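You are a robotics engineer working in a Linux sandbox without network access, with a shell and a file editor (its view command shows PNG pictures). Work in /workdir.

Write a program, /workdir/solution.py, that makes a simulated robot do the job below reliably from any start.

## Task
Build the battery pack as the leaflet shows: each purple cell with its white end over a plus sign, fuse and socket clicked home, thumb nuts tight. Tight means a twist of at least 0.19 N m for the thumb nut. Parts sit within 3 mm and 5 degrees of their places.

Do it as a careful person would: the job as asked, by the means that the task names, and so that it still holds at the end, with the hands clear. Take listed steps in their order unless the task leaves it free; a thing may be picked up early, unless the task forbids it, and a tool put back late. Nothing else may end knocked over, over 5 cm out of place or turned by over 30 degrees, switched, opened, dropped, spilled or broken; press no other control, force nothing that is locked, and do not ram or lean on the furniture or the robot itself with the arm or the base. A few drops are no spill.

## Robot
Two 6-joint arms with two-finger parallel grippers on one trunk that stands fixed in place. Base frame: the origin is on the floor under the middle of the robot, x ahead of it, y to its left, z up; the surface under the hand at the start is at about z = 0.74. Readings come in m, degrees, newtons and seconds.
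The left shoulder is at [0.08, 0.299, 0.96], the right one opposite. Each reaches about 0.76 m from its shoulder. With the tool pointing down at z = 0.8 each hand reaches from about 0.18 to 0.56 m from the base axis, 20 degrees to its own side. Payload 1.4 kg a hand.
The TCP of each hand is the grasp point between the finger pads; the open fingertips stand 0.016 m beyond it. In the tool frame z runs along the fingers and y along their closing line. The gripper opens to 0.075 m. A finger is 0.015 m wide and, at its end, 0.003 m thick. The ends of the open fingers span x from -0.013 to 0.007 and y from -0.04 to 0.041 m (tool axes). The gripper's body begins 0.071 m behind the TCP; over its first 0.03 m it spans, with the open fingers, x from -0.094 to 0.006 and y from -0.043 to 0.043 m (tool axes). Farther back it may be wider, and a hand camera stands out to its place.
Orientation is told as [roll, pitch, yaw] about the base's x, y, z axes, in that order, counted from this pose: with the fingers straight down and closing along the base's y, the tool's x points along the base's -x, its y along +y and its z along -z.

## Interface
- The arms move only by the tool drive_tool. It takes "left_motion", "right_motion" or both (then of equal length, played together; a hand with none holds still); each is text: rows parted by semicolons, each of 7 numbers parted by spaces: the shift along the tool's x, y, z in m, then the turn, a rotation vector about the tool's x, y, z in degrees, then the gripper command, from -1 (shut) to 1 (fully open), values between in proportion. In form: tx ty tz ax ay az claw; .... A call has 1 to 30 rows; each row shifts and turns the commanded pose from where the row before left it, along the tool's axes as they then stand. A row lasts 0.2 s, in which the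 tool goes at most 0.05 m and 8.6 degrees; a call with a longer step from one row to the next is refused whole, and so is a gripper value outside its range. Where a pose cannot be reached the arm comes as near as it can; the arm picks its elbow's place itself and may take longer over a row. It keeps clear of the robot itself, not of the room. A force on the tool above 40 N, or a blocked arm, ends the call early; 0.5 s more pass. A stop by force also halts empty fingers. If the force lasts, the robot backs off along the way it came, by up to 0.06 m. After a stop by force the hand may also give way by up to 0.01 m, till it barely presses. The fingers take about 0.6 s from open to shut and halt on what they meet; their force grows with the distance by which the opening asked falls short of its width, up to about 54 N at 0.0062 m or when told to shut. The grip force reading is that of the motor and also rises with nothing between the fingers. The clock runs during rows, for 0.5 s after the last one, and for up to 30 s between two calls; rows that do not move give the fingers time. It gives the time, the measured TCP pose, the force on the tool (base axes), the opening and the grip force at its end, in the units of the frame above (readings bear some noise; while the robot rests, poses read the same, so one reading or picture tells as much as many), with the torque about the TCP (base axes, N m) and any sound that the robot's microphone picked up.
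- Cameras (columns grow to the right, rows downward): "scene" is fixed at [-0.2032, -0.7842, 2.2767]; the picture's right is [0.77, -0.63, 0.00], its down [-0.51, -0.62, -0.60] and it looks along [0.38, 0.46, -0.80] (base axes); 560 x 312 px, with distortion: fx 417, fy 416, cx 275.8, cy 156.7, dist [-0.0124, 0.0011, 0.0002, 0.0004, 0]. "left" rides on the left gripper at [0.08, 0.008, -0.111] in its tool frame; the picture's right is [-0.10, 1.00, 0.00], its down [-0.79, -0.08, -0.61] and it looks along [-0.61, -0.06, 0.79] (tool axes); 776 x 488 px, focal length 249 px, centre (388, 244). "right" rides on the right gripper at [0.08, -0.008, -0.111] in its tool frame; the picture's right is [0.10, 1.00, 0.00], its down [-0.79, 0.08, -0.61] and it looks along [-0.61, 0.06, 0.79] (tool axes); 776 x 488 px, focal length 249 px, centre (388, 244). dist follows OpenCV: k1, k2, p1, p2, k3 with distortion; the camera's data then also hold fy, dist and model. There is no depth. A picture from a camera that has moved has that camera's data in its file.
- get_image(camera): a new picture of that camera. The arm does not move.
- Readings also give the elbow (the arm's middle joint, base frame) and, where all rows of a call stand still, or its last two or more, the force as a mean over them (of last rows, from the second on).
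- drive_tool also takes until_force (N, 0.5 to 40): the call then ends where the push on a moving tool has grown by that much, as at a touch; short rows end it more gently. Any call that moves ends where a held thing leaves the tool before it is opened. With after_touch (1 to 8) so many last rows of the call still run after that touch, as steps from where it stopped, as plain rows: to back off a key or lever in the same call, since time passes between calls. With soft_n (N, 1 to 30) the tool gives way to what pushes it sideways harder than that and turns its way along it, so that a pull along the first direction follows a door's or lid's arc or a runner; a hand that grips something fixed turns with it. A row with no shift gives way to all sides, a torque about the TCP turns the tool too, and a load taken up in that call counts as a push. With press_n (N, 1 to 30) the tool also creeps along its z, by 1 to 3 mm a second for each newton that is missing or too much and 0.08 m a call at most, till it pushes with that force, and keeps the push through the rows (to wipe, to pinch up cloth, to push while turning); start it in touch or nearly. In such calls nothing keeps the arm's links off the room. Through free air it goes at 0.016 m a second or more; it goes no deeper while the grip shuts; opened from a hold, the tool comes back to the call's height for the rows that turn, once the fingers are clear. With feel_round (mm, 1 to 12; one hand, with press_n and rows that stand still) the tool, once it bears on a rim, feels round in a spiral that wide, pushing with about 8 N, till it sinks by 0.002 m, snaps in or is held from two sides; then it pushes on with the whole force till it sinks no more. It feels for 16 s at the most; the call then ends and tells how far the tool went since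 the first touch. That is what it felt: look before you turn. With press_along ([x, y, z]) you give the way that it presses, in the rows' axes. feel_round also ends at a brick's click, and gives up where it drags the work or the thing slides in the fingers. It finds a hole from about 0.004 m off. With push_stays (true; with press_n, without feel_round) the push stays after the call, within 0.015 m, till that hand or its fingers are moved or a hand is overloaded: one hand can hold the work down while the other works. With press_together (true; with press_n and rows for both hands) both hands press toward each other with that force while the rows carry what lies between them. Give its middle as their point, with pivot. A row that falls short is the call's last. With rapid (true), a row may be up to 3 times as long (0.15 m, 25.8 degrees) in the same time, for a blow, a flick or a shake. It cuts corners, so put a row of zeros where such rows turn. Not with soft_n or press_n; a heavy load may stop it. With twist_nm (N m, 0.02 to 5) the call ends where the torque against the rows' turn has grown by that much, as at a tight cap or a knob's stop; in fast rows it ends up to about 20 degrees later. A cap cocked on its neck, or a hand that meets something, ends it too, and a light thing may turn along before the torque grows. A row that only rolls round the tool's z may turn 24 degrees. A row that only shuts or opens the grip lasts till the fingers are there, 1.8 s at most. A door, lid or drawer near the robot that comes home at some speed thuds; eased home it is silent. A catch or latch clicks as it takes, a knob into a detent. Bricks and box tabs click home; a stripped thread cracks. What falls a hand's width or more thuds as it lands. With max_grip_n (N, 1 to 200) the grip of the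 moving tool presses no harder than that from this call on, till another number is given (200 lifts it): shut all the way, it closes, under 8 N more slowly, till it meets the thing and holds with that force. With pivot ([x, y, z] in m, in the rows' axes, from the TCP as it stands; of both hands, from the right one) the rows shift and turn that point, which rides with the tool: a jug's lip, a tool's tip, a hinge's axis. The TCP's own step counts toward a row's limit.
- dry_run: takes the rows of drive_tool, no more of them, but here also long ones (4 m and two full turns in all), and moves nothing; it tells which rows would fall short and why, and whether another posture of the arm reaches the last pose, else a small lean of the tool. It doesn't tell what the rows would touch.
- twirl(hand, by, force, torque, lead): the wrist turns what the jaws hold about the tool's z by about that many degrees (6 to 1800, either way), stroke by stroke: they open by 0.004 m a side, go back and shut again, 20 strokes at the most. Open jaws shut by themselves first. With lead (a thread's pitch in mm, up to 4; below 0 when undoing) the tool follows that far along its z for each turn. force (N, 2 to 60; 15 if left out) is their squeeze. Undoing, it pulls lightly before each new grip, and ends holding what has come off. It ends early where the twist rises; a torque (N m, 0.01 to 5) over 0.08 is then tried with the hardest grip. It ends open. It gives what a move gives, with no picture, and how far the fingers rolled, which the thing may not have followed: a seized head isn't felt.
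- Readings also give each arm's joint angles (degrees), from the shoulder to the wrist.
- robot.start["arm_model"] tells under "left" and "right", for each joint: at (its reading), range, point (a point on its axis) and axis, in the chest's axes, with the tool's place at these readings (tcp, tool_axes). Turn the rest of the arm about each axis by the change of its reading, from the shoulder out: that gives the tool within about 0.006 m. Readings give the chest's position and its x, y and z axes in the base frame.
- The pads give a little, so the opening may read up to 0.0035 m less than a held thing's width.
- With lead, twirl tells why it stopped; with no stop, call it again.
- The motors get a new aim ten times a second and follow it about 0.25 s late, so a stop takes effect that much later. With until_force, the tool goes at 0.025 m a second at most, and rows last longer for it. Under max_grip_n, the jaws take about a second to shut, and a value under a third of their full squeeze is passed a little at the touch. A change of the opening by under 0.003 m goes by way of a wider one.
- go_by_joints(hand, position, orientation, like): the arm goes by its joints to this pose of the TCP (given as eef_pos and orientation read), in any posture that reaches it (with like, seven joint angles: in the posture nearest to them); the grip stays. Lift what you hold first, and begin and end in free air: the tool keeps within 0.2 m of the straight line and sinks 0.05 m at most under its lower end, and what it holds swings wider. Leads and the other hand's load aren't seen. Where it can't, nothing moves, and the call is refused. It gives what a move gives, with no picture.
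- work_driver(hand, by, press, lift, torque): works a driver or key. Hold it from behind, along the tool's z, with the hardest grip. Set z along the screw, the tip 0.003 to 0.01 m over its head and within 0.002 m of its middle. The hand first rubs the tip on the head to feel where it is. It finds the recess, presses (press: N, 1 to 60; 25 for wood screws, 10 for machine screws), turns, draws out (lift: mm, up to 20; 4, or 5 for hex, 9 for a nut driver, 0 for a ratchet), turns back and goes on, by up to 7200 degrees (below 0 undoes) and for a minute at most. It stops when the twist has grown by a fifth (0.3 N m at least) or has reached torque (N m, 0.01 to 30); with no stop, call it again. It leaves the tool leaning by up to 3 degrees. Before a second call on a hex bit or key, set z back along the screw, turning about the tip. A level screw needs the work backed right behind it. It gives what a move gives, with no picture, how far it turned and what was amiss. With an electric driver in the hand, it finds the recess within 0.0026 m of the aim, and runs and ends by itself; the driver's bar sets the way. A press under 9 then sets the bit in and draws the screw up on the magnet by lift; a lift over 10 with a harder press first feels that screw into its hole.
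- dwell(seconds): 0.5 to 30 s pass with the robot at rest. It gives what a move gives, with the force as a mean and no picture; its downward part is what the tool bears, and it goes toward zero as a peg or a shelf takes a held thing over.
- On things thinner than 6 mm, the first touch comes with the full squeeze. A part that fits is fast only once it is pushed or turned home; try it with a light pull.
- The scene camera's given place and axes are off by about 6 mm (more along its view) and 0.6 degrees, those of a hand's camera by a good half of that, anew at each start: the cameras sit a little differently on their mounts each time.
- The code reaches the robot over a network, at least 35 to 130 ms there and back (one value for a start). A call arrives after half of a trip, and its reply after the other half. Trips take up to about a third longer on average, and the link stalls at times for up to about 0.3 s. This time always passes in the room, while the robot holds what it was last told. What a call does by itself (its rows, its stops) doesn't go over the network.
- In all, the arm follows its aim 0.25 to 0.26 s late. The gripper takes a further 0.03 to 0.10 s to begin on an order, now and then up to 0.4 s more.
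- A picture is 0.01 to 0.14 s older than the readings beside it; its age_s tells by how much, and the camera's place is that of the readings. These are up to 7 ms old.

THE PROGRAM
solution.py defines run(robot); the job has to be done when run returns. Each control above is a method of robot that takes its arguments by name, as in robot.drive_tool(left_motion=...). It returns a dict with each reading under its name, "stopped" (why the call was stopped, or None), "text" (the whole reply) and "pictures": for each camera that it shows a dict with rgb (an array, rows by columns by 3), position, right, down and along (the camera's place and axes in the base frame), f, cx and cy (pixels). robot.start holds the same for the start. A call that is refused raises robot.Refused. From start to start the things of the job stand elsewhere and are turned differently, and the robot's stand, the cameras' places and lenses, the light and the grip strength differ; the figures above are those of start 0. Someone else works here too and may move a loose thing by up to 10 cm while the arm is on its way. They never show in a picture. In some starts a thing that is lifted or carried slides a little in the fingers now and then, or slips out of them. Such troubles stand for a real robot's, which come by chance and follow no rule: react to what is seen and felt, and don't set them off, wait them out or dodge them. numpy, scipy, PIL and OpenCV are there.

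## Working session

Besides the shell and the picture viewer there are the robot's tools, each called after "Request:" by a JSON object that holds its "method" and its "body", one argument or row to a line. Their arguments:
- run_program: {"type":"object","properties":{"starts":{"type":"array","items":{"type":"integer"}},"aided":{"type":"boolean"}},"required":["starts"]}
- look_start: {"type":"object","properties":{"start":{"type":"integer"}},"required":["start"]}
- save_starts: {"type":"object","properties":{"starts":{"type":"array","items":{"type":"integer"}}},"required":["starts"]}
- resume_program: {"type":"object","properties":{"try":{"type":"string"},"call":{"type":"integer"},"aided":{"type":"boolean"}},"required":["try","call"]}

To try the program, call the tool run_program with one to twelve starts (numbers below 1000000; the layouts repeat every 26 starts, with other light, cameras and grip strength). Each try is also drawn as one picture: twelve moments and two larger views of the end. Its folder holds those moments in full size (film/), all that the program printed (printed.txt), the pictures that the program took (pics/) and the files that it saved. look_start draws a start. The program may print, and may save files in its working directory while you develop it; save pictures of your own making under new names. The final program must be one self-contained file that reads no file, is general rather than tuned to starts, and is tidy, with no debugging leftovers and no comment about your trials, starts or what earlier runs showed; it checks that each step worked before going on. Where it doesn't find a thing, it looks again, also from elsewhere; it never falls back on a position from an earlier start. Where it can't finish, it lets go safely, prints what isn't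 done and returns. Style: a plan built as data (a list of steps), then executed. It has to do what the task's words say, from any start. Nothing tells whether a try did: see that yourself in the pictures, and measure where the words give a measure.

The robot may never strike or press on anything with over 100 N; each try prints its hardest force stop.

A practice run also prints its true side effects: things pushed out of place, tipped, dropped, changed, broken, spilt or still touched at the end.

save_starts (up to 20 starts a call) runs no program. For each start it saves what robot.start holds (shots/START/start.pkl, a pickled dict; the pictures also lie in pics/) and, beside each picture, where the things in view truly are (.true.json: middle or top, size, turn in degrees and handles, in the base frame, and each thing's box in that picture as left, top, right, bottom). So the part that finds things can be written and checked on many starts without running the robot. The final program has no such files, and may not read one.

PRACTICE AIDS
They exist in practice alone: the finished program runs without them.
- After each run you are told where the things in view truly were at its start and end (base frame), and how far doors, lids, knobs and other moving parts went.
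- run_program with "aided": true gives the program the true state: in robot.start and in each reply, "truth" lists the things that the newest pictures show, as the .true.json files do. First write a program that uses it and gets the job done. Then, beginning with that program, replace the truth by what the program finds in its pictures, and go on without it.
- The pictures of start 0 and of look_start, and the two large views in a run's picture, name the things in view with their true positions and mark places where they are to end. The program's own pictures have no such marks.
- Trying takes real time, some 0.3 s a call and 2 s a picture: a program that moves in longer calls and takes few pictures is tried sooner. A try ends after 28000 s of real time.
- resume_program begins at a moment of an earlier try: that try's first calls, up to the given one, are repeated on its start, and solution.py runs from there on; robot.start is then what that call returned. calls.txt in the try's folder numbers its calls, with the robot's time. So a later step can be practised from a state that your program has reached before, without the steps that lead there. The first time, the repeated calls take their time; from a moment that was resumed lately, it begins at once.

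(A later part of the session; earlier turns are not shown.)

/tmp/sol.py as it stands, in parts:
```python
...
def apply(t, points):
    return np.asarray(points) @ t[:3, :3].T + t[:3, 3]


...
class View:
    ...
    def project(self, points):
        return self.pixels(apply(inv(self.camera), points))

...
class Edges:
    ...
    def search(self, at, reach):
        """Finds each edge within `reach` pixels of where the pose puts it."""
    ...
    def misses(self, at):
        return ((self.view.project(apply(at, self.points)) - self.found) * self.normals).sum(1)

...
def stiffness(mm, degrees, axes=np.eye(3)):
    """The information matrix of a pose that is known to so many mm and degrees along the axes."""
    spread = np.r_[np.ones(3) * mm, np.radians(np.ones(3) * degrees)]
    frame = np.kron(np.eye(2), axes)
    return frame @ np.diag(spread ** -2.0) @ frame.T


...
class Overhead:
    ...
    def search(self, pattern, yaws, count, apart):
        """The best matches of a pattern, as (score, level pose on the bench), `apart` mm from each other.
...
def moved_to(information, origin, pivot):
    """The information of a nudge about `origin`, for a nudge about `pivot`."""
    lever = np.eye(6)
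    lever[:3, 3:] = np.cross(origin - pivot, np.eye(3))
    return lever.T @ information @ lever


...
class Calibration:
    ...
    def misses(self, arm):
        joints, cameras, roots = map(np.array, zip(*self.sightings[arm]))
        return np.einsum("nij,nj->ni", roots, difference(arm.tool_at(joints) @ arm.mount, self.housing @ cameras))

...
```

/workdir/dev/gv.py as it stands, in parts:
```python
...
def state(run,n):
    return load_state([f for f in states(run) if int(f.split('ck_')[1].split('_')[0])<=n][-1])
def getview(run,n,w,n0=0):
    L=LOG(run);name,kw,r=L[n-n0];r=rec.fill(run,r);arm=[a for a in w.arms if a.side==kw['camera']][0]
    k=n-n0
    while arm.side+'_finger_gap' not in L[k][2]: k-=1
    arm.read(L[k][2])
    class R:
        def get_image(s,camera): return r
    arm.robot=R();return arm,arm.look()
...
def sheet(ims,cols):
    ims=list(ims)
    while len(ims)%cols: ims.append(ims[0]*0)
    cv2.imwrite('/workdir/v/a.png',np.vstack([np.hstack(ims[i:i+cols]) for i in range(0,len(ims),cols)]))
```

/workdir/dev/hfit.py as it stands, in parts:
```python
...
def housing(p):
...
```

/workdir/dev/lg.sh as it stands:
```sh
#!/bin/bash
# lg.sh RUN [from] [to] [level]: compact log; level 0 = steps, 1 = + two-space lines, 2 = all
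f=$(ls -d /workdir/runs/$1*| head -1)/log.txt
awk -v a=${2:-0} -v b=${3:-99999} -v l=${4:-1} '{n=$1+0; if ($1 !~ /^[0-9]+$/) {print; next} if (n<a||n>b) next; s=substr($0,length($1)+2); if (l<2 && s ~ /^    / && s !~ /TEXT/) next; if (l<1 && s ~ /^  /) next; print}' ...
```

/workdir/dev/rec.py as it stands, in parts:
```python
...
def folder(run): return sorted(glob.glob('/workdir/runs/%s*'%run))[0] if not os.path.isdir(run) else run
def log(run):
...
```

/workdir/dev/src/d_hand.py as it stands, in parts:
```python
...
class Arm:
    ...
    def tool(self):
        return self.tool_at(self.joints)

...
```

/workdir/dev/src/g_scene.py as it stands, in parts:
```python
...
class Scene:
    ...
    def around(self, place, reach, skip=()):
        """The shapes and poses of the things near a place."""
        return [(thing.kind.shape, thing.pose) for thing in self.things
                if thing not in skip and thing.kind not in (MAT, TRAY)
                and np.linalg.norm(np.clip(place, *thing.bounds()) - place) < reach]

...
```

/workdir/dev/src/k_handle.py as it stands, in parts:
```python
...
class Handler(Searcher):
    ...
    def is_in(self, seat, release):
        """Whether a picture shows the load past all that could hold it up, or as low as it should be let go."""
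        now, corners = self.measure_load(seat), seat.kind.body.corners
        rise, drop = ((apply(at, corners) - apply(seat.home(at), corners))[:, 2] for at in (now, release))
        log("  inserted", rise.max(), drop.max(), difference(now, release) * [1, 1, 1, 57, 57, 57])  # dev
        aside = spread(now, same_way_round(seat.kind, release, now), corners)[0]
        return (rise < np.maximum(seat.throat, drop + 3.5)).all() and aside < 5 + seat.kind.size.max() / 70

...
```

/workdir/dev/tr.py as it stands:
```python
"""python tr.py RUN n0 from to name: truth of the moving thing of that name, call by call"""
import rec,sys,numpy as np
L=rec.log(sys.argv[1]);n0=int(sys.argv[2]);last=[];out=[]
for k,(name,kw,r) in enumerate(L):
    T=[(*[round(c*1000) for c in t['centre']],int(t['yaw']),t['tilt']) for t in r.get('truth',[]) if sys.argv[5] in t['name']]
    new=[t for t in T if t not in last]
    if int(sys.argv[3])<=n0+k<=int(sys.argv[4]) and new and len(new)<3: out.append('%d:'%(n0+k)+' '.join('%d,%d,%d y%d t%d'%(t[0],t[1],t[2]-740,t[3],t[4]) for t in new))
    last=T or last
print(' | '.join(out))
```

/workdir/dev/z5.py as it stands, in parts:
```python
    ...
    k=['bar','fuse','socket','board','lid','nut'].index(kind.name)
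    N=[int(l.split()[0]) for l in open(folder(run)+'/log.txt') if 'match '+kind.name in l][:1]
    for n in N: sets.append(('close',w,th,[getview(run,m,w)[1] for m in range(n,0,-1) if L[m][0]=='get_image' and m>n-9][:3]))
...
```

```bash
cd /workdir/dev; W=170 ./lg.sh 031_start10 173 236 2 | head -70; python tr.py 031_start10 0 185 236 cell
```

```text
173 seat 0.76 0.80 miss 1.46 2.26 [-1.1 0.6 1.6 0.4 -0.6 0.1]
173 truth (([481., -43., 26]), 90.0, 0) seat [491.1 -53.1 25.6]
173 ===== cell 1 t 527 cpu 106
173 plan first 0.00 last 3.94 direct 4.58
173 move cell [490 136 14] right w 18.40 open 32.40 skew 0 cost 0.56 joints [52 69 36 42 11 -28] direct
176 hover 0.66 0.63 104 [-2.7 0 -0.1 -0.1 0 -0.2]
178 settle 0.87 0.72
179 down [-1.3 -0.3 1.9 0.2 0 0.2] [-5.3 -4.2 4.3]
180 gap 16.90 of 18.40
181 ways [inf, 0.699999988079071, 0.4000000059604645]
184 housing 0.70 646 1 err [0.8 -2 0.9 0.2 0 -0.2]
184 held [0.66, 0.66, 0.66] 1 77 [1.7 0.2 0 -0.1 -0.3 -0.2] [1.7 0.2 0 -0.1 -0.2 -0.1] gap 16.90
184 line-up 3.90 3.60 release [0 -2 5 0 0 0] 26.40
186 settle 1.13 0.46
187 housing 0.72 645 1 err [0.8 -1.9 0.9 0.2 0 -0.2]
187 held [0.71, 0.71, 0.72] 0 77 [-0.2 0 0.3 0 -0.5 -0.1] [-0.1 0 0.1 0 -0.2 -0.1] gap 16.90
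187 line-up 0.99 0.52 release [0 -2 5 0 0 0] 26.40
188 down 6.42 [0.6 -0.3 0.2 0 0 -0.1] [-0.2 -0.5 0.6]
189 down 0.00 [-0.2 -0.4 0.7 0 -0.1 0 ] [0.2 -0.1 1.2]
190 down 0.00 [1.4 -0.5 0.3 0.1 -0.2 -0.1] [3.5 1.7 -1.3]
191 down 0.00 [3.8 1.1 2.7 0.4 -1.5 0.1] [-3.8 -2.3 2.2]
192 down 0.00 [7 5.9 9.8 2 -2.2 0.2] [-4.6 -3.5 8 ]
195 wiggle 1.45 [-2.1 -2.2 2.9]
196 down 0.00 [7.8 5.9 9.9 1.7 -2 0.4] [-5 -2.8 9.3]
199 wiggle 1.15 [-4 -2.8 4 ]
200 down 0.00 [7.9 5.2 9.9 1.8 -1.9 0.4] [-3.1 -3 9.8]
201 ways [inf, 4.699999809265137, 0.4000000059604645]
204 housing 0.71 668 1 err [-0.5 0.2 0.2 0 0 0.1]
204 held [0.68, 0.68, 0.67] 0 75 [0.6 -0.1 -0.6 -0.1 -0.5 -0.4] [0.2 -0.1 0 0 -0.2 -0.3] gap 16.90
204 line-up 2.02 0.70 release [0 -2 5 0 0 0] 26.40
205 down 6.32 [-0.3 -1.3 -0.1 0.1 0.1 -0.2] [-1.5 -0.9 0.6]
206 down 0.00 [-1.5 0.3 -0.8 0.1 0.3 -0.1] [-0.2 -0.9 0.2]
207 down 0.00 [2.3 -0.7 -0.2 0.3 -0.3 -0.4] [3.9 2.3 -2 ]
208 down 0.00 [6.1 2.2 3.1 1 -1.3 -0.5] [-4.2 -1.8 2.6]
209 down 0.00 [6.7 5.2 10.3 2.2 -2 -0.1] [-4.5 -3.5 8.5]
212 wiggle 1.34 [-3.5 -2.5 5.6]
213 down 0.00 [8 6.1 10.6 2.3 -1.9 0 ] [0.6 -1.9 9.8]
216 wiggle 1.15 [-3.9 -2.4 4.4]
217 down 0.00 [8.6 6.4 10.3 2.6 -1.8 0.3] [0.2 -2.7 12.6]
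218 ways [inf, 8.699999809265137, 0.4000000059604645]
221 housing 0.73 700 1 err [-0.7 -0.1 0.5 0.1 -0.1 0 ]
221 held [0.68, 0.68, 0.68] 0 78 [0.1 0.1 -0.6 0 0.3 0.1] [-0.2 0.1 -0.1 0 0.4 0.2] gap 16.90
221 line-up 1.37 1.30 release [0 -2 5 0 0 0] 26.40
223 settle 0.95 1.14
224 housing 0.73 700 1 err [-1.1 0.2 0.4 0.1 -0.1 0 ]
224 held [0.74, 0.74, 0.74] 0 74 [0.4 0 -0.7 0 0.1 0 ] [0 0 0 0 0.1 0.1] gap 16.90
224 line-up 1.33 1.09 release [0 -2 5 0 0 0] 26.40
225 down 21.38 [5 2.3 2.9 0.8 -1.3 -0.1] [2.3 -0.4 6 ]
226 down 10.69 [7.7 5.1 11.2 1.8 -2 0 ] [-2.4 -3 9.2]
229 wiggle 1.24 [-4.3 -3 4.9]
230 down 8.93 [7.7 6.4 12.6 2.4 -1.9 0.7] [-1.5 -2.7 11.8]
233 wiggle 1.87 [-3.1 -2 3.6]
234 down 8.77 [8.6 5.8 12.5 2.4 -1.9 0.6] [-2.3 -3.8 10.7]
235 TROUBLE the cell 1 does not go in
185:521,32,78 y-78 t47 | 186:521,32,64 y-78 t47 | 188:522,32,58 y-79 t46 | 189:521,31,52 y-78 t47 | 190:515,29,50 y-79 t47 | 191:517,34,49 y-87 t46 | 192:524,37,50 y-88 t48 | 193:520,37,51 y-89 t47 | 194:520,36,50 y-89 t47 | 196:525,37,50 y-88 t47 | 197:523,37,50 y-88 t47 | 198:516,35,50 y-90 t47 | 199:522,35,50 y-88 t47 | 200:525,37,50 y-88 t48 | 201:513,18,68 y-90 t46 | 202:522,29,77 y-78 t46 | 203:522,30,63 y-78 t46 | 205:521,32,57 y-79 t47 | 206:520,32,50 y-79 t47 | 207:515,31,49 y-79 t47 | 208:519,37,49 y-88 t46 | 209:522,39,50 y-88 t48 | 210:517,37,50 y-90 t47 | 211:517,39,50 y-90 t48 | 212:521,38,50 y-89 t47 | 213:524,40,50 y-89 t48 | 214:520,39,50 y-89 t48 | 215:516,38,50 y-90 t48 | 216:523,37,50 y-89 t47 | 217:525,40,50 y-88 t48 | 218:513,22,66 y-91 t46 | 219:519,31,72 y-91 t45 | 220:518,31,56 y-91 t45 | 222:517,32,69 y-91 t45 | 223:518,32,56 y-90 t45 | 225:522,35,50 y-89 t46 | 226:525,39,49 y-87 t48 | 227:524,39,50 y-88 t48 | 228:519,38,50 y-89 t48 | 229:523,37,50 y-88 t47 | 230:525,39,49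 y-87 t48 | 231:523,39,50 y-87 t48 | 232:518,39,49 y-88 t48 | 233:524,36,50 y-88 t47 | 234:527,39,49 y-87 t48 | 235:513,21,63 y-89 t46 | 236:516,6,95 y-89 t46
```

```bash
cd /workdir/dev; cat > q1.py <<'E'
import rec,sys,numpy as np
for run in sys.argv[1:]:
    L=rec.log(run);last={};out=[]
    for k,(name,kw,r) in enumerate(L):
        for t in r.get('truth',[]) or []:
            if 'plate' in t['name']:
                c=tuple(np.round(np.array(t['centre'])*1000-[0,0,740],1).tolist())+(t['yaw'],t['tilt'])
                key=t['name']
                if 22<c[2]<30 and c not in last.get(key,[]): out.append('%d:%s%s'%(k,key[-3:],c));last.setdefault(key,[]).append(c)
    print(run,' '.join(out)[:1500])
E
python q1.py 031_start10 031_start0 031_start1 031_start2; python - <<'E'
import rec
L=rec.log('031_start10')
print([t for t in L[190][2]['truth'] if 'plate' in t['name']])
E
```

```text
031_start10 119:ate(553.0, -44.0, 29.0, 90.0, 8) 120:ate(553.0, -43.0, 27.0, 90.0, 9) 122:ate(553.0, -43.0, 26.0, 90.0, 10) 159:ate(552.0, -43.0, 26.0, 90.0, 10) 161:ate(481.0, -43.0, 29.0, 90.0, 0) 162:ate(481.0, -43.0, 27.0, 90.0, 0) 164:ate(481.0, -43.0, 26.0, 90.0, 0) 190:ate(482.0, -43.0, 26.0, 90.0, 4) 191:ate(482.0, -43.0, 26.0, 90.0, 1) 192:ate(483.0, -43.0, 26.0, 90.0, 0) 192:ate(555.0, -42.0, 26.0, 90.0, 0) 193:ate(553.0, -42.0, 26.0, 90.0, 7) 197:ate(554.0, -42.0, 26.0, 90.0, 3) 198:ate(482.0, -43.0, 26.0, 90.0, 3) 198:ate(553.0, -42.0, 26.0, 90.0, 10) 199:ate(554.0, -42.0, 26.0, 90.0, 4) 201:ate(482.0, -43.0, 26.0, 90.0, 0) 201:ate(552.0, -42.0, 26.0, 90.0, 9) 207:ate(481.0, -43.0, 26.0, 90.0, 4) 208:ate(554.0, -42.0, 26.0, 90.0, 5) 210:ate(482.0, -43.0, 26.0, 90.0, 2) 210:ate(552.0, -42.0, 26.0, 90.0, 10) 211:ate(553.0, -42.0, 26.0, 90.0, 9) 216:ate(555.0, -42.0, 26.0, 90.0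, 1) 228:ate(553.0, -42.0, 26.0, 90.0, 8) 229:ate(554.0, -42.0, 26.0, 90.0, 2) 231:ate(553.0, -42.0, 26.0, 90.0, 5) 235:ate(552.0, -42.0, 26.0, 90.0, 8) 259:ate(481.0, -43.0, 26.0, 90.0, 1) 260:ate(553.0, -42.0, 26.0, 90.0, 6) 268:ate(554.0, -42.0, 26.0, 90.0, 1) 276:ate(481.0, -43.0, 26.0, 90.0, 3) 285:ate(554.0, -43.0, 26.0, 90.0, 1) 298:ate(554.0, -43.0, 26.0, 90.0, 2) 326:ate(553.0, -42.0, 26.0, 90.0, 4) 330:ate(553.0, -42.0, 26.0, 90.0, 3) 355:ate(483.0, -42.0, 26.0, 90.0, 6) 357:ate(483.0, -42.0, 26.0, 90.0, 7) 365:ate(481.0, -42.0, 26.0, 90.0, 0) 368:ate(482.0, -42.0, 26.0, 90.0, 0) 400:ate(555.0, -
031_start0 133:ate(602.0, 58.0, 28.0, 90.0, 12) 134:ate(602.0, 58.0, 27.0, 90.0, 12) 135:ate(602.0, 58.0, 26.0, 90.0, 10) 168:ate(531.0, 57.0, 27.0, 90.0, 2) 170:ate(532.0, 57.0, 26.0, 90.0, 0) 192:ate(531.0, 57.0, 26.0, 90.0, 3) 193:ate(602.0, 58.0, 26.0, 90.0, 8) 194:ate(604.0, 58.0, 26.0, 90.0, 0) 195:ate(604.0, 58.0, 26.0, 90.0, 2) 198:ate(605.0, 58.0, 26.0, 90.0, 0) 199:ate(603.0, 58.0, 26.0, 90.0, 4) 200:ate(603.0, 58.0, 26.0, 90.0, 6) 209:ate(531.0, 57.0, 26.0, 90.0, 4) 212:ate(604.0, 58.0, 26.0, 90.0, 1) 213:ate(604.0, 58.0, 26.0, 90.0, 4) 216:ate(603.0, 58.0, 26.0, 90.0, 5) 217:ate(603.0, 58.0, 26.0, 90.0, 8) 218:ate(533.0, 57.0, 26.0, 90.0, 0) 226:ate(532.0, 57.0, 26.0, 90.0, 4) 229:ate(605.0, 58.0, 26.0, 90.0, 1) 230:ate(604.0, 58.0, 26.0, 90.0, 3) 235:ate(604.0, 58.0, 26.0, 90.0, 5) 237:ate(603.0, 58.0, 26.0, 90.0, 10) 258:ate(532.0, 57.0, 26.0, 90.0, 3) 262:ate(605.0, 58.0, 26.0, 90.0, 2) 266:ate(603.0, 58.0, 26.0, 90.0, 7) 327:ate(604.0, 58.0, 26.0, 90.0, 6) 333:ate(605.0, 58.0, 26.0, 90.0, 3) 366:ate(603.0, 58.0, 26.0, 90.0, 9) 390:ate(532.0, 57.0, 26.0, 90.0, 2) 391:ate(604.0, 58.0, 26.0, 90.0, 7) 486:ate(603.0, 57.0, 26.0, 90.0, 8) 487:ate(605.0, 57.0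, 26.0, 90.0, 0) 488:ate(604.0, 57.0, 26.0, 90.0, 6) 489:ate(603.0, 57.0, 26.0, 90.0, 6) 490:ate(605.0, 57.0, 26.0, 90.0, 2) 492:ate(604.0, 57.0, 26.0, 90.0, 5) 493:ate(604.0, 57.0, 26.0, 90.0, 4) 505:ate(603.0, 57.0, 26.0, 90.0, 7) 508:ate(605.0, 57.0, 26.0, 90.0, 1) 509:ate(604.0, 57.0, 26.0, 90.0, 3) 537:ate(603.0, 57.0,
031_start1 117:ate(602.0, 7.0, 28.0, 90.0, 11) 118:ate(602.0, 7.0, 26.0, 90.0, 12) 120:ate(603.0, 7.0, 26.0, 90.0, 10) 170:ate(603.0, 6.0, 26.0, 90.0, 10) 187:ate(602.0, 7.0, 26.0, 90.0, 10) 229:ate(602.0, 6.0, 26.0, 90.0, 10) 282:ate(532.0, 8.0, 26.0, 90.0, 0) 312:ate(532.0, 8.0, 26.0, 90.0, 1) 313:ate(604.0, 7.0, 26.0, 90.0, 5) 314:ate(605.0, 7.0, 26.0, 90.0, 0) 315:ate(604.0, 7.0, 26.0, 90.0, 3) 317:ate(604.0, 8.0, 26.0, 90.0, 2) 318:ate(605.0, 8.0, 26.0, 90.0, 1) 319:ate(603.0, 8.0, 26.0, 90.0, 5) 320:ate(603.0, 8.0, 26.0, 90.0, 4) 321:ate(605.0, 8.0, 26.0, 90.0, 0) 323:ate(603.0, 8.0, 26.0, 90.0, 6) 329:ate(532.0, 8.0, 26.0, 90.0, 3) 330:ate(533.0, 8.0, 26.0, 90.0, 0) 330:ate(604.0, 8.0, 26.0, 90.0, 3) 336:ate(604.0, 8.0, 26.0, 90.0, 5) 337:ate(604.0, 8.0, 26.0, 90.0, 4) 340:ate(603.0, 8.0, 26.0, 90.0, 8) 390:ate(604.0, 8.0, 26.0, 90.0, 1) 391:ate(605.0, 8.0, 26.0, 90.0, 2) 398:ate(532.0, 8.0, 26.0, 90.0, 4) 403:ate(533.0, 6.0, 26.0, 90.0, 0) 403:ate(605.0, 6.0, 26.0, 90.0, 0) 437:ate(532.0, 6.0, 26.0, 90.0, 4) 439:ate(532.0, 6.0, 26.0, 90.0, 3) 440:ate(532.0, 6.0, 26.0, 90.0, 0) 506:ate(532.0, 7.0, 26.0, 90.0, 0) 553:ate(532.0, 7.0, 26.0, 90.0, 4) 555:ate(532.0, 7.0, 26.0, 90.0, 3) 625:ate(532.0, 6.0, 26.0, 90.0, 2) 628:ate(533.0, 7.0, 26.0, 90.0, 0) 1023:ate(604.0, 8.0, 26.0, 90.0, 0) 1447:ate(531.0, 8.0, 26.0, 90.0, 0)
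031_start2 116:ate(602.0, 57.0, 26.0, 90.0, 10) 119:ate(603.0, 57.0, 26.0, 90.0, 10) 151:ate(532.0, 57.0, 26.0, 90.0, 0) 173:ate(532.0, 57.0, 26.0, 90.0, 4) 174:ate(533.0, 57.0, 26.0, 90.0, 0) 174:ate(603.0, 57.0, 26.0, 90.0, 9) 175:ate(605.0, 57.0, 26.0, 90.0, 0) 176:ate(604.0, 57.0, 26.0, 90.0, 5) 178:ate(605.0, 58.0, 26.0, 90.0, 1) 179:ate(605.0, 58.0, 26.0, 90.0, 0) 180:ate(605.0, 58.0, 26.0, 90.0, 2) 181:ate(603.0, 58.0, 26.0, 90.0, 7) 184:ate(603.0, 58.0, 26.0, 90.0, 8) 194:ate(604.0, 58.0, 26.0, 90.0, 3) 198:ate(604.0, 58.0, 26.0, 90.0, 6) 208:ate(533.0, 57.0, 26.0, 90.0, 1) 212:ate(533.0, 56.0, 26.0, 90.0, 0) 212:ate(605.0, 56.0, 26.0, 90.0, 0) 264:ate(532.0, 56.0, 26.0, 90.0, 4) 266:ate(532.0, 56.0, 26.0, 90.0, 3) 267:ate(532.0, 56.0, 26.0, 90.0, 0) 348:ate(532.0, 56.0, 26.0, 90.0, 2) 565:ate(532.0, 58.0, 26.0, 90.0, 0) 568:ate(531.0, 58.0, 26.0, 90.0, 0) 568:ate(604.0, 58.0, 26.0, 90.0, 0) 734:ate(532.0, 58.0, 26.0, 90.0, 1) 737:ate(532.0, 58.0, 26.0, 90.0, 2)
[{'name': 'contact plate', 'centre': [0.482, -0.043, 0.766], 'size': [0.179, 0.005, 0.032], 'yaw': 90.0, 'tilt': 4, 'foot_top_z': [0.75, 0.782]}, {'name': 'contact plate', 'centre': [0.552, -0.043, 0.766], 'size': [0.179, 0.005, 0.032], 'yaw': 90.0, 'tilt': 10, 'foot_top_z': [0.75, 0.782]}]
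```

```bash
cd /workdir/dev; cat > ins.py <<'E'
"""python ins.py key RUN...: insertion attempts in short"""
import sys,re
from rec import folder
key=sys.argv[1]
for run in sys.argv[2:]:
    print('==',run,end='');on=False
    for l in open(folder(run)+'/log.txt'):
        l=re.sub(r' +',' ',l.replace('array','')).replace('[ ','[')
        if '=====' in l:
            on=key in l
            if on: print('\n'+l.split()[0],l.split('=====')[1].split(' t ')[0].strip(),end=': ')
        elif not on: continue
        elif ' ways ' in l: print('W'+str([round(float(x),1) for x in re.findall(r'inf|[\d.]+',l.split('ways')[1])]).replace(' ',''),end=' ')
        elif re.search(r'down -?[\d.]+ \[',l): print(round(float(l.split('[')[1].split()[2].rstrip(']'))),end=' ')
        elif 'wiggle' in l: print('~',end=' ')
        elif 'inserted' in l: print('in%.0f'%float(l.split()[2]),end=' ')
        elif 'TROUBLE' in l: print('!!',end=' ')
        elif 'pressed' in l: print('P',end=' ')
        elif ' move ' in l: print('<%s>'%('L' if 'left' in l else 'R'),end=' ')
    print()
E
python ins.py "= cell" 031_start1 031_start2 031_start10 | cut -c1-330
```

```text
== 031_start1
291 cell 1: <L> W[inf,1.9,0.6] 0 -1 0 5 11 ~ 11 ~ 11 W[inf,6.1,0.6] 0 0 -1 4 11 ~ 10 ~ 11 W[inf,10.0,0.6] 3 10 ~ 11 ~ 12 !! <L> W[inf,1.8,0.5] 0 -1 -1 4 11 ~ 12 ~ 11 W[inf,5.8,0.5] 0 -1 0 0 0 2 in11 
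405 cell 8: <L> <R> W[inf,0.7,0.5] 0 0 0 1 1 1 in10 
444 cell 2: <L> W[inf,0.8,0.3] -1 0 0 1 1 2 in10 
469 cell 7: <L> <R> W[inf,0.7,1.1] -1 0 -1 0 0 0 in8 
514 cell 3: <L> <L> <R> W[inf,1.0,1.0] -4 -1 -1 0 0 -1 in9 
567 cell 6: <L> W[inf,1.1,1.5] 1 1 1 2 1 1 in10 
591 cell 4: <L> <R> W[inf,1.0,0.4] -2 0 -1 0 0 1 in11 
636 cell 5: !! !! !! !! 
== 031_start2
159 cell 1: <L> W[inf,0.8,0.3] 0 -1 0 4 11 ~ 10 ~ 11 W[inf,4.8,0.3] 0 0 0 4 11 ~ 10 ~ 10 W[inf,8.8,0.3] 0 -1 0 in8 P !! 
238 cell 8: <L> W[inf,1.4,0.5] 0 -1 -1 0 0 0 in9 
278 cell 2: <L> W[inf,0.8,0.3] 0 -1 0 0 2 0 in11 
309 cell 7: <L> <L> <L> W[inf,1.1,0.4] 0 0 0 0 0 1 in12 
359 cell 3: <L> <L> <L> W[inf,0.8,1.2] -1 0 -1 0 -1 0 in9 
406 cell 6: <L> W[inf,1.1,0.4] -1 0 0 1 1 1 in11 
427 cell 4: <L> <L> W[inf,0.8,0.3] -1 0 0 0 0 1 in9 
477 cell 5: <L> W[inf,0.8,0.7] -1 0 -1 -1 -1 -2 in15 
== 031_start10
173 cell 1: <R> W[inf,0.7,0.4] 0 1 0 3 10 ~ 10 ~ 10 W[inf,4.7,0.4] 0 -1 0 3 10 ~ 11 ~ 10 W[inf,8.7,0.4] 3 11 ~ 13 ~ 12 !! <R> W[inf,0.6,inf] 0 -3 -2 4 11 ~ 11 ~ 11 W[inf,4.7,0.5] -2 -2 -1 4 11 ~ 11 ~ 10 W[inf,8.5,inf] 2 0 -2 4 11 ~ 11 ~ 5 !! <R> W[inf,0.8,0.3] 0 0 -1 5 12 ~ 12 ~ 11 W[inf,4.8,0.3] 0 0 0 5 12 ~ 11 ~ 12 W[inf,8.8,0
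431 cell 8: <L> W[inf,1.4,inf] -2 1 -1 5 12 ~ 12 ~ 11 W[inf,5.4,inf] -4 0 -1 0 1 1 in10 
479 cell 2: <L> W[inf,0.8,0.3] 0 0 0 1 0 3 in11 
504 cell 7: <R> W[inf,0.2,0.8] 0 1 1 0 0 1 in9 
528 cell 3: <L> <L> <R> W[inf,0.5,0.2] 0 3 2 1 1 3 in11 
582 cell 6: <L> W[inf,1.1,inf] -1 0 1 1 1 1 in11 
610 cell 4: <L> <R> W[inf,0.4,0.1] 0 0 0 0 0 0 in12 
655 cell 5: <L> W[inf,1.1,0.4] -1 0 2 3 1 2 in12 
```

```bash
cd /workdir/dev; python ins.py "= cell" $(ls ../runs | grep -E "^0(28|29|30)") 031_start0 | grep -E "~|P|!!|==" | cut -c1-230; python ins.py "plate" $(ls ../runs | grep -E "^0(30|31)") | grep -E "~|P|!!" | cut -c1-260
```

```text
== 028_start7
582 cell 1: <R> 3 5 ~ 5 ~ 0 in13 3 9 ~ 12 ~ 12 4 10 ~ 12 ~ 12 !! <R> 4 ~ 10 ~ 11 4 6 ~ 0 1 in1 
== 029_start3
== 029_start5
224 cell 8: !! <L> <L> W[inf,0.1,0.0] 0 -1 0 0 0 1 in10 
== 029_start6
== 029_start7
161 cell 1: <R> !! <R> W[inf,0.2,0.1] 0 0 0 -1 0 -1 in7 
== 029_start8
== 029_start9
== 030_start3
== 030_start5
== 030_start6
== 030_start7
== 030_start8
== 030_start9
== 031_start0
178 cell 1: <L> W[inf,1.0,inf] 1 1 0 4 11 ~ 11 ~ 11 W[inf,5.0,2.3] 0 0 0 4 10 ~ 10 ~ 10 W[inf,8.9,inf] -1 -1 -1 3 10 ~ 10 ~ 9 !! <L> W[inf,0.9,0.7] 1 -1 0 4 11 ~ 11 ~ 11 W[inf,4.9,0.3] 0 0 0 4 11 ~ 11 ~ 11 W[inf,8.9,0.5] 3 10 ~ 12
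442 cell 8: <L> <L> W[inf,1.5,0.5] 0 -2 -2 4 11 ~ 10 ~ 10 W[inf,5.6,0.5] 0 -1 -1 3 10 ~ 10 ~ 10 W[inf,9.5,0.5] 2 10 ~ 11 ~ 11 !! <L> W[inf,1.5,0.7] -1 0 -1 4 12 ~ 11 ~ 11 W[inf,5.6,0.6] -1 0 -1 4 11 ~ 11 ~ 11 W[inf,9.6,0.6] 3 10 ~
776 cell 3: <L> <L> W[inf,0.8,0.2] 0 0 -1 4 10 ~ 10 ~ 10 W[inf,4.9,0.3] 0 0 -1 4 10 ~ 10 ~ 10 W[inf,8.9,0.3] 2 10 ~ 11 ~ 11 !! <L> W[inf,0.8,1.7] -2 0 -2 4 11 ~ 11 ~ 11 W[inf,4.9,1.0] -1 0 -1 4 10 ~ 11 ~ 10 W[inf,8.9,1.7] 2 10 ~ 1
86 blue plate: <L> !! <L> W[0.6,0.5] 0 0 1 1 2 0 0 2 in3 
129 red plate: <L> W[inf,1.6] 7 ~ 7 ~ 7 W[inf,inf] 2 8 ~ 9 ~ 9 W[inf,9.5] 0 7 ~ 9 ~ 9 !! <L> !! <L> W[1.3,0.6] 0 0 1 1 -1 1 2 1 in6 
92 blue plate: <R> W[0.5,0.5] !! <R> !! <R> W[0.5,0.5] 0 2 -1 -2 0 0 -2 0 1 in4 
86 blue plate: <L> !! <L> !! <L> !! <L> !! 
```

```bash
cd /workdir/dev; python ins.py "= lid" $(ls ../runs | grep -E "^0(29|30|31)") | grep -E "lid" | cut -c1-260;  W=150 ./lg.sh 031_start2 644 700 2 | head -50; python tr.py 031_start2 0 655 740 lid
```

```text
316 lid: <R> W[0.6] -1 3 7 ~ 1 in3 
374 lid: <L> W[0.0] -1 0 1 in2 
457 lid: <L> W[0.1] 1 0 1 in6 
292 lid: <R> W[0.0] 2 5 ~ 1 in2 
280 lid: <R> W[0.0] 4 ~ 10 ~ 11 W[4.0] 7 ~ 10 ~ 11 W[8.0] 7 ~ 10 ~ 11 !! <R> !! <R> W[0.0] 4 ~ 0 2 in2 
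265 lid: <R> W[0.8] -4 0 in1 
1224 lid: <L> W[inf] 6 ~ 0 2 in20 ~ 2 in12 W[5.7] 7 ~ 2 4 in15 ~ 2 in11 W[9.4] 7 ~ 10 ~ 6 !! 
863 lid: <R> W[0.4] 5 ~ 9 ~ 9 W[4.4] 2 6 ~ 3 in9 ~ 4 in9 W[8.5] 7 ~ 7 ~ 12 !! <R> W[0.5] 1 7 ~ 3 in8 ~ 3 in7 
899 lid: <R> W[0.4] 0 2 6 ~ 6 ~ 3 in4 
644 lid: <L> W[0.7] 7 ~ 8 ~ 9 W[4.6] 6 ~ 9 ~ 10 W[8.6] 2 10 ~ 9 ~ 10 !! 
644 housing 0.62 403 1 err [1.5 -2 1.1 0.4 0.3 0 ]
644 seat 0.62 0.55 miss 2.01 2.69 [-1.3 -0.1 2.7 0 0 -1.1]
644 truth (([587., -76., 32]), -90.0, 0) seat [589 -79 31.5]
644 ===== lid t 1741 cpu 419
652 match lid 0.55 -> [0.66] [-1.5 -0.1 -0.6 0.3 0.3 0.2]
652 plan first 0.01 last 1.30 direct 2.07
652 move lid [429 8 19] left w 16.50 open 30.50 skew 0.00 cost 0.46 joints [-29 42 82 42 27 57] direct
656 hover 0.65 0.64 198 [0.3 -1 0.1 0.2 0 -0.6]
658 settle 0.50 0.32
659 down [-0.5 0.5 0.7 -0.2 0.1 -0.1] [0.8 0.8 1.3]
660 gap 15.60 of 16.50
661 ways [0.699999988079071]
664 housing 0.39 234 1 err [0.7 2.2 1.4 -0.1 0.4 0.1]
664 held [0.77, 0.77, 0.77] 0 120 [-0.3 0.6 -1.1 0.2 -1 -0.7] [-0.8 0.6 -0.4 0.1 -1 -0.6] gap 15.60
664 line-up 2.59 8.66 release [-0.8 0 2.8 0 -6 0 ] 24.50
666 settle 1.66 3.98
667 housing 0.36 227 4 err [1 2.6 2.4 -0.3 0.9 -0.1]
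667 held [0.74, 0.77, 0.77] 1 123 [0.9 0.1 -0.9 0 0.3 -0.2] [0.2 0.1 0.1 -0.1 0.3 -0.2] gap 15.60
667 line-up 2.72 5.95 release [-0.8 0 2.8 0 -6 0 ] 24.50
669 settle 2.51 4.43
671 settle 0.44 1.29
672 housing 0.37 245 2 err [1.8 5.7 3.8 -0.7 1.2 -0.2]
672 held [0.73, 0.78, 0.73] 1 122 [0.6 -0.1 -0.3 0.3 0.3 0 ] [0.2 -0.1 0.2 0.1 0.3 0.1] gap 15.60
672 line-up 3.24 3.23 release [-0.8 0 2.8 0 -6 0 ] 24.50
673 down 8.82 [0.2 -1.1 6.8 -0.1 -0.3 0.1] [3.3 -3.2 3.3]
676 wiggle -0.13 [2.6 0 4.9]
677 down 5.83 [2.2 -1.4 8 -0.9 -0.5 0.1] [1.9 -0.9 11.3]
680 wiggle -0.03 [-5.6 1.6 -1 ]
681 down 0.00 [0.3 -3.5 8.7 -1.3 -0.1 0.1] [1.9 -0.5 13.1]
682 ways [4.599999904632568]
685 housing 0.34 237 5 err [0.1 2.1 2.1 0 0.8 -0.1]
685 held [0.67, 0.65, 0.66] 0 124 [1 1 -1.7 -0.1 0.6 -1.3] [-0.3 0.8 0 -0.4 0.5 -1.1] gap 15.60
685 line-up 6.39 2.97 release [-0.8 0 2.8 0 -6 0 ] 24.50
687 settle 7.54 9.86
689 settle 4.75 3.79
690 housing 0.38 237 1 err [1.1 2.5 0.8 0.1 0.7 0 ]
690 held [0.57, 0.63, 0.57] 1 125 [1.8 -0.7 -0.9 0.5 0.9 0.8] [0.8 -0.8 0.4 0.2 0.8 1 ] gap 15.60
690 line-up 7.15 2.24 release [-0.8 0 2.8 0 -6 0 ] 24.50
692 settle 2.39 0.78
694 settle 2.39 1.00
695 housing 0.36 243 2 err [1.7 5.5 3.2 0 1.2 0.1]
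695 held [0.74, 0.74, 0.75] 0 123 [1 -0.3 -0.1 0.4 0.7 0.2] [0.5 -0.3 0.5 0.2 0.7 0.4] gap 15.60
695 line-up 2.73 5.72 release [-0.8 0 2.8 0 -6 0 ] 24.50
697 settle 4.42 3.58
699 settle 2.07 3.28
700 housing 0.36 219 2 err [2.3 4 1.8 -0.5 1.2 -0.1]
700 held [0.75, 0.74, 0.75] 0 123 [0.4 -0.1 -0.4 0.5 0.1 -0.1] [0 -0.1 0.1 0.2 0 0.1] gap 15.60
700 line-up 3.87 3.76 release [-0.8 0 2.8 0 -6 0 ] 24.50
 File "/workdir/dev/src/l_job.py", line 166, in fill
 self.insert(seat)
660:428,9,19 y88 t0 | 661:426,10,44 y88 t1 | 662:569,16,84 y90 t6 | 663:568,18,65 y90 t5 | 664:568,18,64 y90 t5 | 665:570,18,89 y90 t6 | 666:568,18,68 y90 t6 | 668:571,19,94 y89 t6 | 669:570,19,76 y89 t6 | 670:571,18,92 y89 t6 | 671:568,19,73 y89 t6 | 672:569,19,73 y89 t6 | 673:569,19,72 y89 t6 | 674:569,20,72 y89 t6 | 675:570,21,72 y89 t6 | 676:572,20,72 y89 t5 | 679:569,18,70 y89 t5 | 680:570,18,70 y89 t6 | 681:570,18,66 y90 t5 | 682:568,18,71 y90 t5 | 683:569,19,85 y90 t7 | 684:567,17,68 y90 t7 | 686:569,21,87 y89 t7 | 687:567,13,76 y88 t5 | 688:568,23,86 y88 t7 | 689:567,16,72 y88 t6 | 691:569,24,90 y89 t6 | 692:567,18,72 y89 t5 | 693:571,25,90 y90 t6 | 694:569,18,71 y89 t5 | 696:570,27,92 y90 t5 | 697:568,25,74 y90 t5 | 698:570,25,87 y90 t5 | 699:569,23,72 y90 t4 | 701:571,25,88 y89 t5 | 702:568,24,72 y89 t5 | 703:571,24,90 y89 t5 | 704:570,24,74 y89 t5 | 705:570,24,72 y89 t5 | 706:571,24,72 y89 t5 | 707:572,22,72 y90 t5 | 708:573,22,72 y90 t5 | 710:573,23,73 y90 t5 | 711:571,20,72 y90 t5 | 712:573,21,72 y90 t5 | 713:572,21,72 y90 t5 | 714:570,26,79 y90 t5 | 715:571,21,86 y91 t6 | 716:568,18,71 y90 t5 | 718:570,20,89 y89 t6 | 719:570,20,74 y89 t5 | 720:568,18,85 y89 t5 | 721:566,17,71 y89 t5 | 723:570,22,90 y89 t5 | 724:568,21,74 y89 t5 | 726:572,19,91 y90 t5 | 727:570,19,73 y90 t5 | 728:569,19,86 y90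 t4 | 729:570,19,75 y90 t5 | 730:570,17,66 y90 t5 | 732:570,18,67 y90 t5 | 733:570,16,66 y89 t6 | 734:570,16,66 y89 t5 | 735:570,16,66 y90 t5 | 736:570,17,66 y90 t5 | 737:568,16,66 y90 t5 | 738:570,16,66 y90 t5 | 740:569,17,68 y90 t6
```

```bash
cd /workdir/dev; cat src/c_vision.py | sed -n 1,300p
```

```text
from a_geom import *  # dev

# ---------------------------------------------------------------- fitting shapes to pictures

UNSEEN, OTHER, BENCH, PALE, GREY, DARK, BLACK, RED, ORANGE, YELLOW, GREEN, BLUE, PURPLE = range(13)
# What things are made of: a typical colour, and the tints that it shows in pictures, the usual one first.
PAINTS = {
    "background": ((110, 150, 185), (UNSEEN, *range(1, 13))),
    "hand": ((50, 52, 58), (UNSEEN, DARK, BLACK, GREY)),
    "plastic": ((185, 188, 192), (GREY, PALE, DARK)),
    "base": ((150, 152, 155), (GREY, PALE, DARK)),
    "floor": ((120, 122, 126), (GREY, PALE, DARK)),
    "steel": ((215, 215, 220), (GREY, PALE, DARK, BENCH, OTHER)),
    "white": ((225, 226, 228), (GREY, PALE)),
    "hole": ((100, 125, 150), (UNSEEN, *range(1, 13))),
    "ink": ((22, 22, 24), (BLACK, DARK)),
    "slate": ((62, 65, 72), (DARK, BLACK, GREY)),
    "red": ((200, 50, 45), (RED,)),
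    "blue": ((40, 75, 170), (BLUE,)),
    "purple": ((135, 70, 190), (PURPLE,)),
    "orange": ((220, 100, 30), (ORANGE, RED)),
    "yellow": ((205, 175, 25), (YELLOW,)),
    "brass": ((150, 115, 25), (YELLOW, ORANGE, BLACK, OTHER)),
    "bore": ((50, 30, 5), (UNSEEN, *range(1, 13))),
    "green": ((50, 115, 65), (GREEN,))}
PAINT_COLOURS = np.array([colour for colour, _ in PAINTS.values()], float)
PAINT_TINTS = np.array([np.isin(np.arange(13), tints) for _, tints in PAINTS.values()])
USUAL_TINTS = np.array([tints[0] for _, tints in PAINTS.values()])


@functools.lru_cache(maxsize=64)
def paint_numbers(shape):
    return np.array([list(PAINTS).index(name) for name in shape.paints])


class View:
    """A picture, with the camera's pose and the shapes of the hand that hide part of it."""

    def __init__(self, picture, camera):
        self.rgb = cv2.GaussianBlur(np.ascontiguousarray(picture["rgb"]), (0, 0), 0.6)
        self.focal = picture["f"]
        self.centre = np.array([picture["cx"], picture["cy"]]) - 0.5
        self.camera = camera
        self.riders, self.sighting, self.balance, self.contrast = [], None, np.ones(3, np.float32), 1.0

    def pixels(self, local):
        return local[..., :2] / np.maximum(local[..., 2:], 1e-6) * self.focal + self.centre

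    def project(self, points):
        return self.pixels(apply(inv(self.camera), points))

    def rays(self, pixels):
        flat = (np.asarray(pixels) - self.centre) / self.focal
        return np.concatenate([flat, np.ones_like(flat[..., :1])], -1)

    def on_level(self, pixels, height):
        """Where the pixels' rays meet the level plane at that height."""
        rays = self.rays(pixels) @ self.camera[:3, :3].T
        return self.camera[:3, 3] + rays * (height - self.camera[2, 3]) / np.minimum(rays[..., 2:], -1e-6)

    def inside(self, pixels, margin=3):
        return ((pixels > margin) & (pixels < np.array(self.rgb.shape[1::-1]) - 1 - margin)).all(-1)

    def sample(self, pixels):
        if not pixels.size:
            return np.zeros((*pixels.shape[:-1], 3))
        pixels = pixels.astype(np.float32)
        return cv2.remap(self.rgb, pixels[..., 0], pixels[..., 1], cv2.INTER_LINEAR,
                         borderMode=cv2.BORDER_REPLICATE).astype(np.float32)

    def tints(self):
        """The kind of colour at each pixel."""
        hue, saturation, value = cv2.split(cv2.cvtColor(self.rgb * self.balance / 185, cv2.COLOR_RGB2HSV))
        bluish = (hue > 192) & (hue < 232)
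        vivid = (saturation > 0.42) & (value > 0.22)
        rules = {RED: vivid & ((hue < 11) | (hue > 335)),
                 ORANGE: vivid & (hue < 31),
                 YELLOW: vivid & (hue < 64),
                 GREEN: (saturation > 0.25) & (value > 0.2) & (hue > 108) & (hue < 175),
                 PURPLE: (saturation > 0.25) & (value > 0.22) & (hue > 245) & (hue < 310),
                 BLUE: vivid & (hue > 200) & (hue < 245) & (saturation > 0.63),
                 BLACK: value < 0.2,
                 BENCH: bluish & (saturation > 0.27) & (value > 0.5),
                 DARK: (value < 0.55) & (saturation < 0.36),
                 PALE: bluish & (saturation > 0.15),
                 GREY: saturation < 0.2}
        tints = np.select(list(rules.values()), list(rules), OTHER).astype(np.uint8)
        rows, columns = tints.shape
        coarse = np.mgrid[2:rows:4, 2:columns:4][::-1].transpose(1, 2, 0)
        hand = (self.trace([], self.rays(coarse.reshape(-1, 2)))[1] >= 0).reshape(coarse.shape[:2])
        hand = cv2.dilate(hand.astype(np.uint8), np.ones((3, 3), np.uint8))
        tints[cv2.resize(hand, (columns, rows), interpolation=cv2.INTER_NEAREST) > 0] = UNSEEN
        return tints

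    def tints_at(self, points):
        local = apply(inv(self.camera), points)
        pixels = self.pixels(local)
        seen = (local[..., 2] > 20) & self.inside(pixels, 0)
        column, row = np.moveaxis(np.rint(pixels * seen[..., None]).astype(int), -1, 0)
        return np.where(seen, self.tints[row, column], UNSEEN)

    def marking(self, shape, at, others):
        """How much of a body's picture shows the marks that it should, less those that should show but don't."""
        corners = self.project(apply(at, shape.corners))
        pixels = grid(*np.linspace(corners.min(0), corners.max(0), 36).T)
        pixels = pixels[self.inside(pixels)]
        _, which, paint, _ = self.trace([(shape, at), *others], self.rays(pixels))
        own = paint_numbers(shape)[0]
        plain, marks = (which == 0) & (paint == own), (which == 0) & (paint != own)
        if not (plain.any() and marks.any()):
            return 0.0
        strength = self.sample(pixels[None])[0] * self.balance @ (PAINT_COLOURS[own] - PAINT_COLOURS[own].mean())
        return (0.6 - np.clip(strength[marks] / max(np.median(strength[plain]), 1), 0, 1.2)).sum() / (which == 0).sum()

    def trace(self, bodies, rays):
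        """Depth, body number, paint and expected colour for rays in the camera's frame."""
        depth, which = np.full(len(rays), np.inf), np.full(len(rays), -1)
        paint, light = np.zeros(len(rays), int), np.ones(len(rays))
        bodies = list(bodies) + [(shape, self.camera @ at) for shape, at in self.riders]
        for number, (shape, at) in enumerate(bodies):
            eye = inv(at) @ self.camera
            turned = rays @ eye[:3, :3].T
            near = np.flatnonzero(shape.may_meet(eye[:3, 3], turned))
            if len(near):
                reach, solid, normal = shape.cast(eye[:3, 3], turned[near])
                first = reach < depth[near]
                hit = near[first]
                depth[hit], which[hit] = reach[first], number
                paint[hit] = paint_numbers(shape)[solid[first]]
                light[hit] = 0.7 + 0.3 * normal[first] @ at[2, :3]
        return depth, which, paint, PAINT_COLOURS[paint] * light[:, None]


def colour_balance(views):
    """Gains that give the bench its usual colour in the pictures of one camera."""
    colours = []
    for view in views:
        pixels = view.project(view.camera[:3, 3] * [1, 1, 0] + grid(range(-60, 121, 10), range(-150, 151, 10), 0))
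        colours.append(view.sample(pixels[None, view.inside(pixels)])[0])
    colours = np.vstack(colours).astype(np.float32)
    hue, saturation, value = cv2.cvtColor(colours[None], cv2.COLOR_RGB2HSV)[0].T
    bench = (hue > 185) & (hue < 235) & (saturation > 0.22) & (saturation < 0.62) & (value > 80)
    bench &= saturation >= np.percentile(saturation[bench], 30)
    return (PAINT_COLOURS[0] / np.median(colours[bench], 0)).astype(np.float32)


class Edges:
    """The edges of one body that a view should show, and what lies on either side of each.

    Of a body in the hand's shade, any face may be the darker one."""

    SIDES = np.array([1, -1])[:, None, None]

    def __init__(self, view, shape, at, others=(), most=700, margin=3.0, shaded=False):
        self.view, self.shaded = view, shaded
        seen = inv(view.camera) @ at
        points, tangents = shape.outline(inv(seen)[:3, 3])
        local = apply(seen, points)
        keep = np.flatnonzero((local[:, 2] > 25) & view.inside(view.pixels(local)))
        runs = np.abs(tangents[keep]).argmax(1)
        rare_first = np.random.default_rng(0).random(len(keep)) * np.bincount(runs, minlength=3)[runs]
        keep = keep[np.argsort(rare_first)[:4 * most]]
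        bodies = [(shape, at)] + list(others)
        depth = view.trace(bodies, local[keep] / local[keep, 2:])[0]
        keep = keep[depth > local[keep, 2] - 0.08]
        pixels = view.pixels(local[keep])
        run = view.pixels(local[keep] + 0.1 * tangents[keep] @ seen[:3, :3].T) - pixels
        normals = unit(run[:, ::-1] * [1, -1])
        probes = (pixels + self.SIDES * normals).reshape(-1, 2)
        depth, which, paint, colour = (a.reshape(2, len(keep), *a.shape[1:])
                                       for a in view.trace(bodies, view.rays(probes)))
        colour = np.where(paint[..., None] == 0, view.sample(pixels + margin * self.SIDES * normals),
                          colour / view.balance)
        step = colour[0] - colour[1]
        covered = ((which > 0) & (depth < local[keep, 2] - 1.5)).any(0)
        plain = (np.linalg.norm(step, axis=1) > 40) | (which < 0).any(0)
        good = np.flatnonzero(plain & ~covered & (which == 0).any(0))[:most]
        self.index, self.paint = keep[good], paint[:, good]
        self.points, self.normals, self.step = points[self.index], normals[good], step[good]
        self.found, self.weight = pixels[good], np.zeros(len(good))

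    def tints_agree(self, at, moves):
        """For each move in the picture, side and edge: whether the tint there is what it should be."""
        allowed = PAINT_TINTS[self.paint]
        allowed[..., [OTHER, DARK, BLACK]] |= self.shaded
        for side in (0, 1):
            bare = np.flatnonzero(self.paint[side] == 0)
            allowed[side, bare, USUAL_TINTS[self.paint[1 - side, bare]]] = False
        probes = self.view.project(apply(at, self.points)) + np.where(
            self.paint == 0, 2.6, 1.6 + 0.7 * self.shaded)[..., None] * self.SIDES * self.normals
        column, row = np.moveaxis(np.rint(probes).astype(int) + np.array(moves, int)[:, None, None], -1, 0)
        rows, columns = self.view.tints.shape
        tints = self.view.tints[row.clip(0, rows - 1), column.clip(0, columns - 1)]
        return allowed[[[0], [1]], np.arange(len(self.points)), tints]

    def slid(self, at, mm):
        """The pose, moved across the view by `mm` at most, at which the tints agree best."""
        if len(self.points) < 8:
            return at
        middle = apply(at, self.points.mean(0))
        scale = apply(inv(self.view.camera), middle)[2] / self.view.focal
        stride = max(1, int(mm / scale / 6))
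        moves = grid(*[np.arange(-7, 8) * stride] * 2)
        moves = moves[np.hypot(*moves.T) * scale < mm]
        score = self.tints_agree(at, moves).mean((1, 2)) - 0.003 * np.hypot(*moves.T) * scale
        return shift(*self.view.camera[:3, :2] @ moves[score.argmax()] * scale) @ at

    def search(self, at, reach):
        """Finds each edge within `reach` pixels of where the pose puts it."""
        pixels = self.view.project(apply(at, self.points))
        offsets = np.arange(-reach - 1, reach + 1.1, 0.5)
        profile = self.view.sample(pixels[:, None] + offsets[:, None] * self.normals[:, None])
        change = (profile[:, 2:] - profile[:, :-2]) / self.view.contrast
        slope = (change * unit(self.step)[:, None]).sum(2)
        if self.shaded:
            slope = np.where((self.paint[0] == self.paint[1])[:, None], np.abs(slope), slope)
        slope *= np.clip(slope / (np.linalg.norm(change, axis=2) + 1e-6) / 0.7, 0, 1)
        before, here, after = slope[:, :-2], slope[:, 1:-1], slope[:, 2:]
        offsets = offsets[2:-2]
        full = 0.3 * np.maximum(np.linalg.norm(self.step, axis=1, keepdims=True), 30)
        strength = np.minimum(here / full, 1) * ((here > before) & (here >= after) & (here > 4))
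        peak = (strength * np.exp(-0.7 * (offsets / reach) ** 2)).argmax(1)
        pick = np.arange(len(peak)), peak
        bend = np.minimum(before[pick] - 2 * here[pick] + after[pick], -1e-6)
        fine = np.clip(0.25 * (before[pick] - after[pick]) / bend, -0.3, 0.3)
        self.found = pixels + (offsets[peak] + fine)[:, None] * self.normals
        self.weight = np.clip((strength[pick] - 0.15) / 0.5, 0, 1)

    def misses(self, at):
        return ((self.view.project(apply(at, self.points)) - self.found) * self.normals).sum(1)

    def equations(self, at, scale):
        """Robust normal equations for a nudge of the body's pose."""
        world = apply(at, self.points)
        local = apply(inv(self.view.camera), world)
        slant = (self.normals * local[:, :2]).sum(1) / local[:, 2]
        rate = (np.c_[self.normals, -slant] * self.view.focal / local[:, 2:]) @ self.view.camera[:3, :3].T
        jacobian = np.c_[rate, np.cross(world - at[:3, 3], rate)]
        miss = self.misses(at)
        weight = self.weight / (1 + (miss / scale) ** 2) ** 2
        return (jacobian.T * weight) @ jacobian, -(jacobian.T * weight) @ miss

    def support(self, at):
        return (self.weight / (1 + (self.misses(at) / 0.9) ** 4)).sum()


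def stiffness(mm, degrees, axes=np.eye(3)):
    """The information matrix of a pose that is known to so many mm and degrees along the axes."""
    spread = np.r_[np.ones(3) * mm, np.radians(np.ones(3) * degrees)]
    frame = np.kron(np.eye(2), axes)
    return frame @ np.diag(spread ** -2.0) @ frame.T


class Fit:
    """The pose of a shape that best matches the edges in the views, starting from a guess.

    Where there are several views, each may see the shape a little off, as its camera is.
    With `slide`, the colours first place it in each view, within so many mm."""

    def __init__(self, views, shape, guess, prior, others=(), reaches=(6, 3, 1.5), most=700, slide=0, shaded=False):
        own = [Edges(view, shape, guess, others, 120).slid(guess, slide) if slide else guess for view in views]
        at = own[0] if len(views) == 1 else guess
        firm = stiffness(1.4, 0.3) if len(views) > 1 else stiffness(0.003, 0.001)
        for stage, reach in enumerate(reaches):
            if stage == 0 or np.abs(difference(at, traced) * [1, 1, 1, 40, 40, 40]).max() > 1:
                traced = at
                self.edges = [Edges(view, shape, seen, others, most, reach + 1, shaded)
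                              for view, seen in zip(views, own)]
            for _ in range(2):
                for edges, seen in zip(self.edges, own):
                    edges.search(seen, reach)
                for scale in (0.8 * reach, 0.5 * reach):
                    terms = [edges.equations(seen, scale) for edges, seen in zip(self.edges, own)]
                    normals, pulls = np.array([t[0] for t in terms]), np.array([t[1] for t in terms])[..., None]
                    gaps = difference(np.array(own), at)[..., None]
                    apart = np.linalg.norm(gaps[:, :3], axis=1, keepdims=True)
                    tie = firm / (1 + (apart / max(3, np.median(apart))) ** 2)
                    gains = np.linalg.inv(normals + tie)
                    self.information = (tie @ gains @ normals).sum(0)
                    pull = (tie @ gains @ (pulls + normals @ gaps)).sum(0)[:, 0] + prior @ difference(guess, at)
                    step = np.linalg.solve(self.information + prior, pull)
                    steps = gains @ (pulls + tie @ (step[:, None] - gaps))
                    at, own = nudged(at, step), [nudged(seen, delta[:, 0]) for seen, delta in zip(own, steps)]
        self.pose, self.own = at, own
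        self.count = sum(len(edges.points) for edges in self.edges)
        self.support = sum(edges.support(seen) for edges, seen in zip(self.edges, own))
        self.share = self.support / max(self.count, 1)

    def agreement(self):
        """The share of the edges that have the right tints on both sides."""
        return sum(edges.tints_agree(seen, [(0, 0)]).all(1).sum()
                   for edges, seen in zip(self.edges, self.own)) / max(self.count, 1)


class Overhead:
    """The views merged into maps of a patch of the bench, as if seen from straight above."""

    def __init__(self, views, low, high, step=2.0):
```

```bash
cd /workdir/dev; cat > q2.py <<'E'
from gv import *
import sys
run='031_start2';w=state(run,660);ims=[]
for n in (672,700):
    arm,view=getview(run,n,w)
    view.contrast=VEIL
    others=w.scene.around(w.housing.place,180,[w.housing])
    others=[o for o in others if o[0] is not LID.shape]
    g=w.housing.pose
    fit=Fit([view],HOUSING,g,moved_to(stiffness(3,.6),arm.tool[:3,3],g[:3,3]),others,(7,4,2.5,1.5),700)
    im=cv2.resize(view.rgb,None,fx=2,fy=2,interpolation=cv2.INTER_CUBIC);e=fit.edges[0]
    if n==700:
      for p,wt,d in zip(view.project(apply(fit.pose,e.points)),e.weight,e.misses(fit.pose)):
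        cv2.circle(im,tuple(((p*2+.5)*16).astype(int)),20,(0,255,0) if wt>.3 and abs(d)<.7 else (255,0,255),-1,cv2.LINE_AA,4)
    ims.append(im[120:640,:,::-1])
sheet(ims,1)
E
python q2.py
```

```text
(no output)
```

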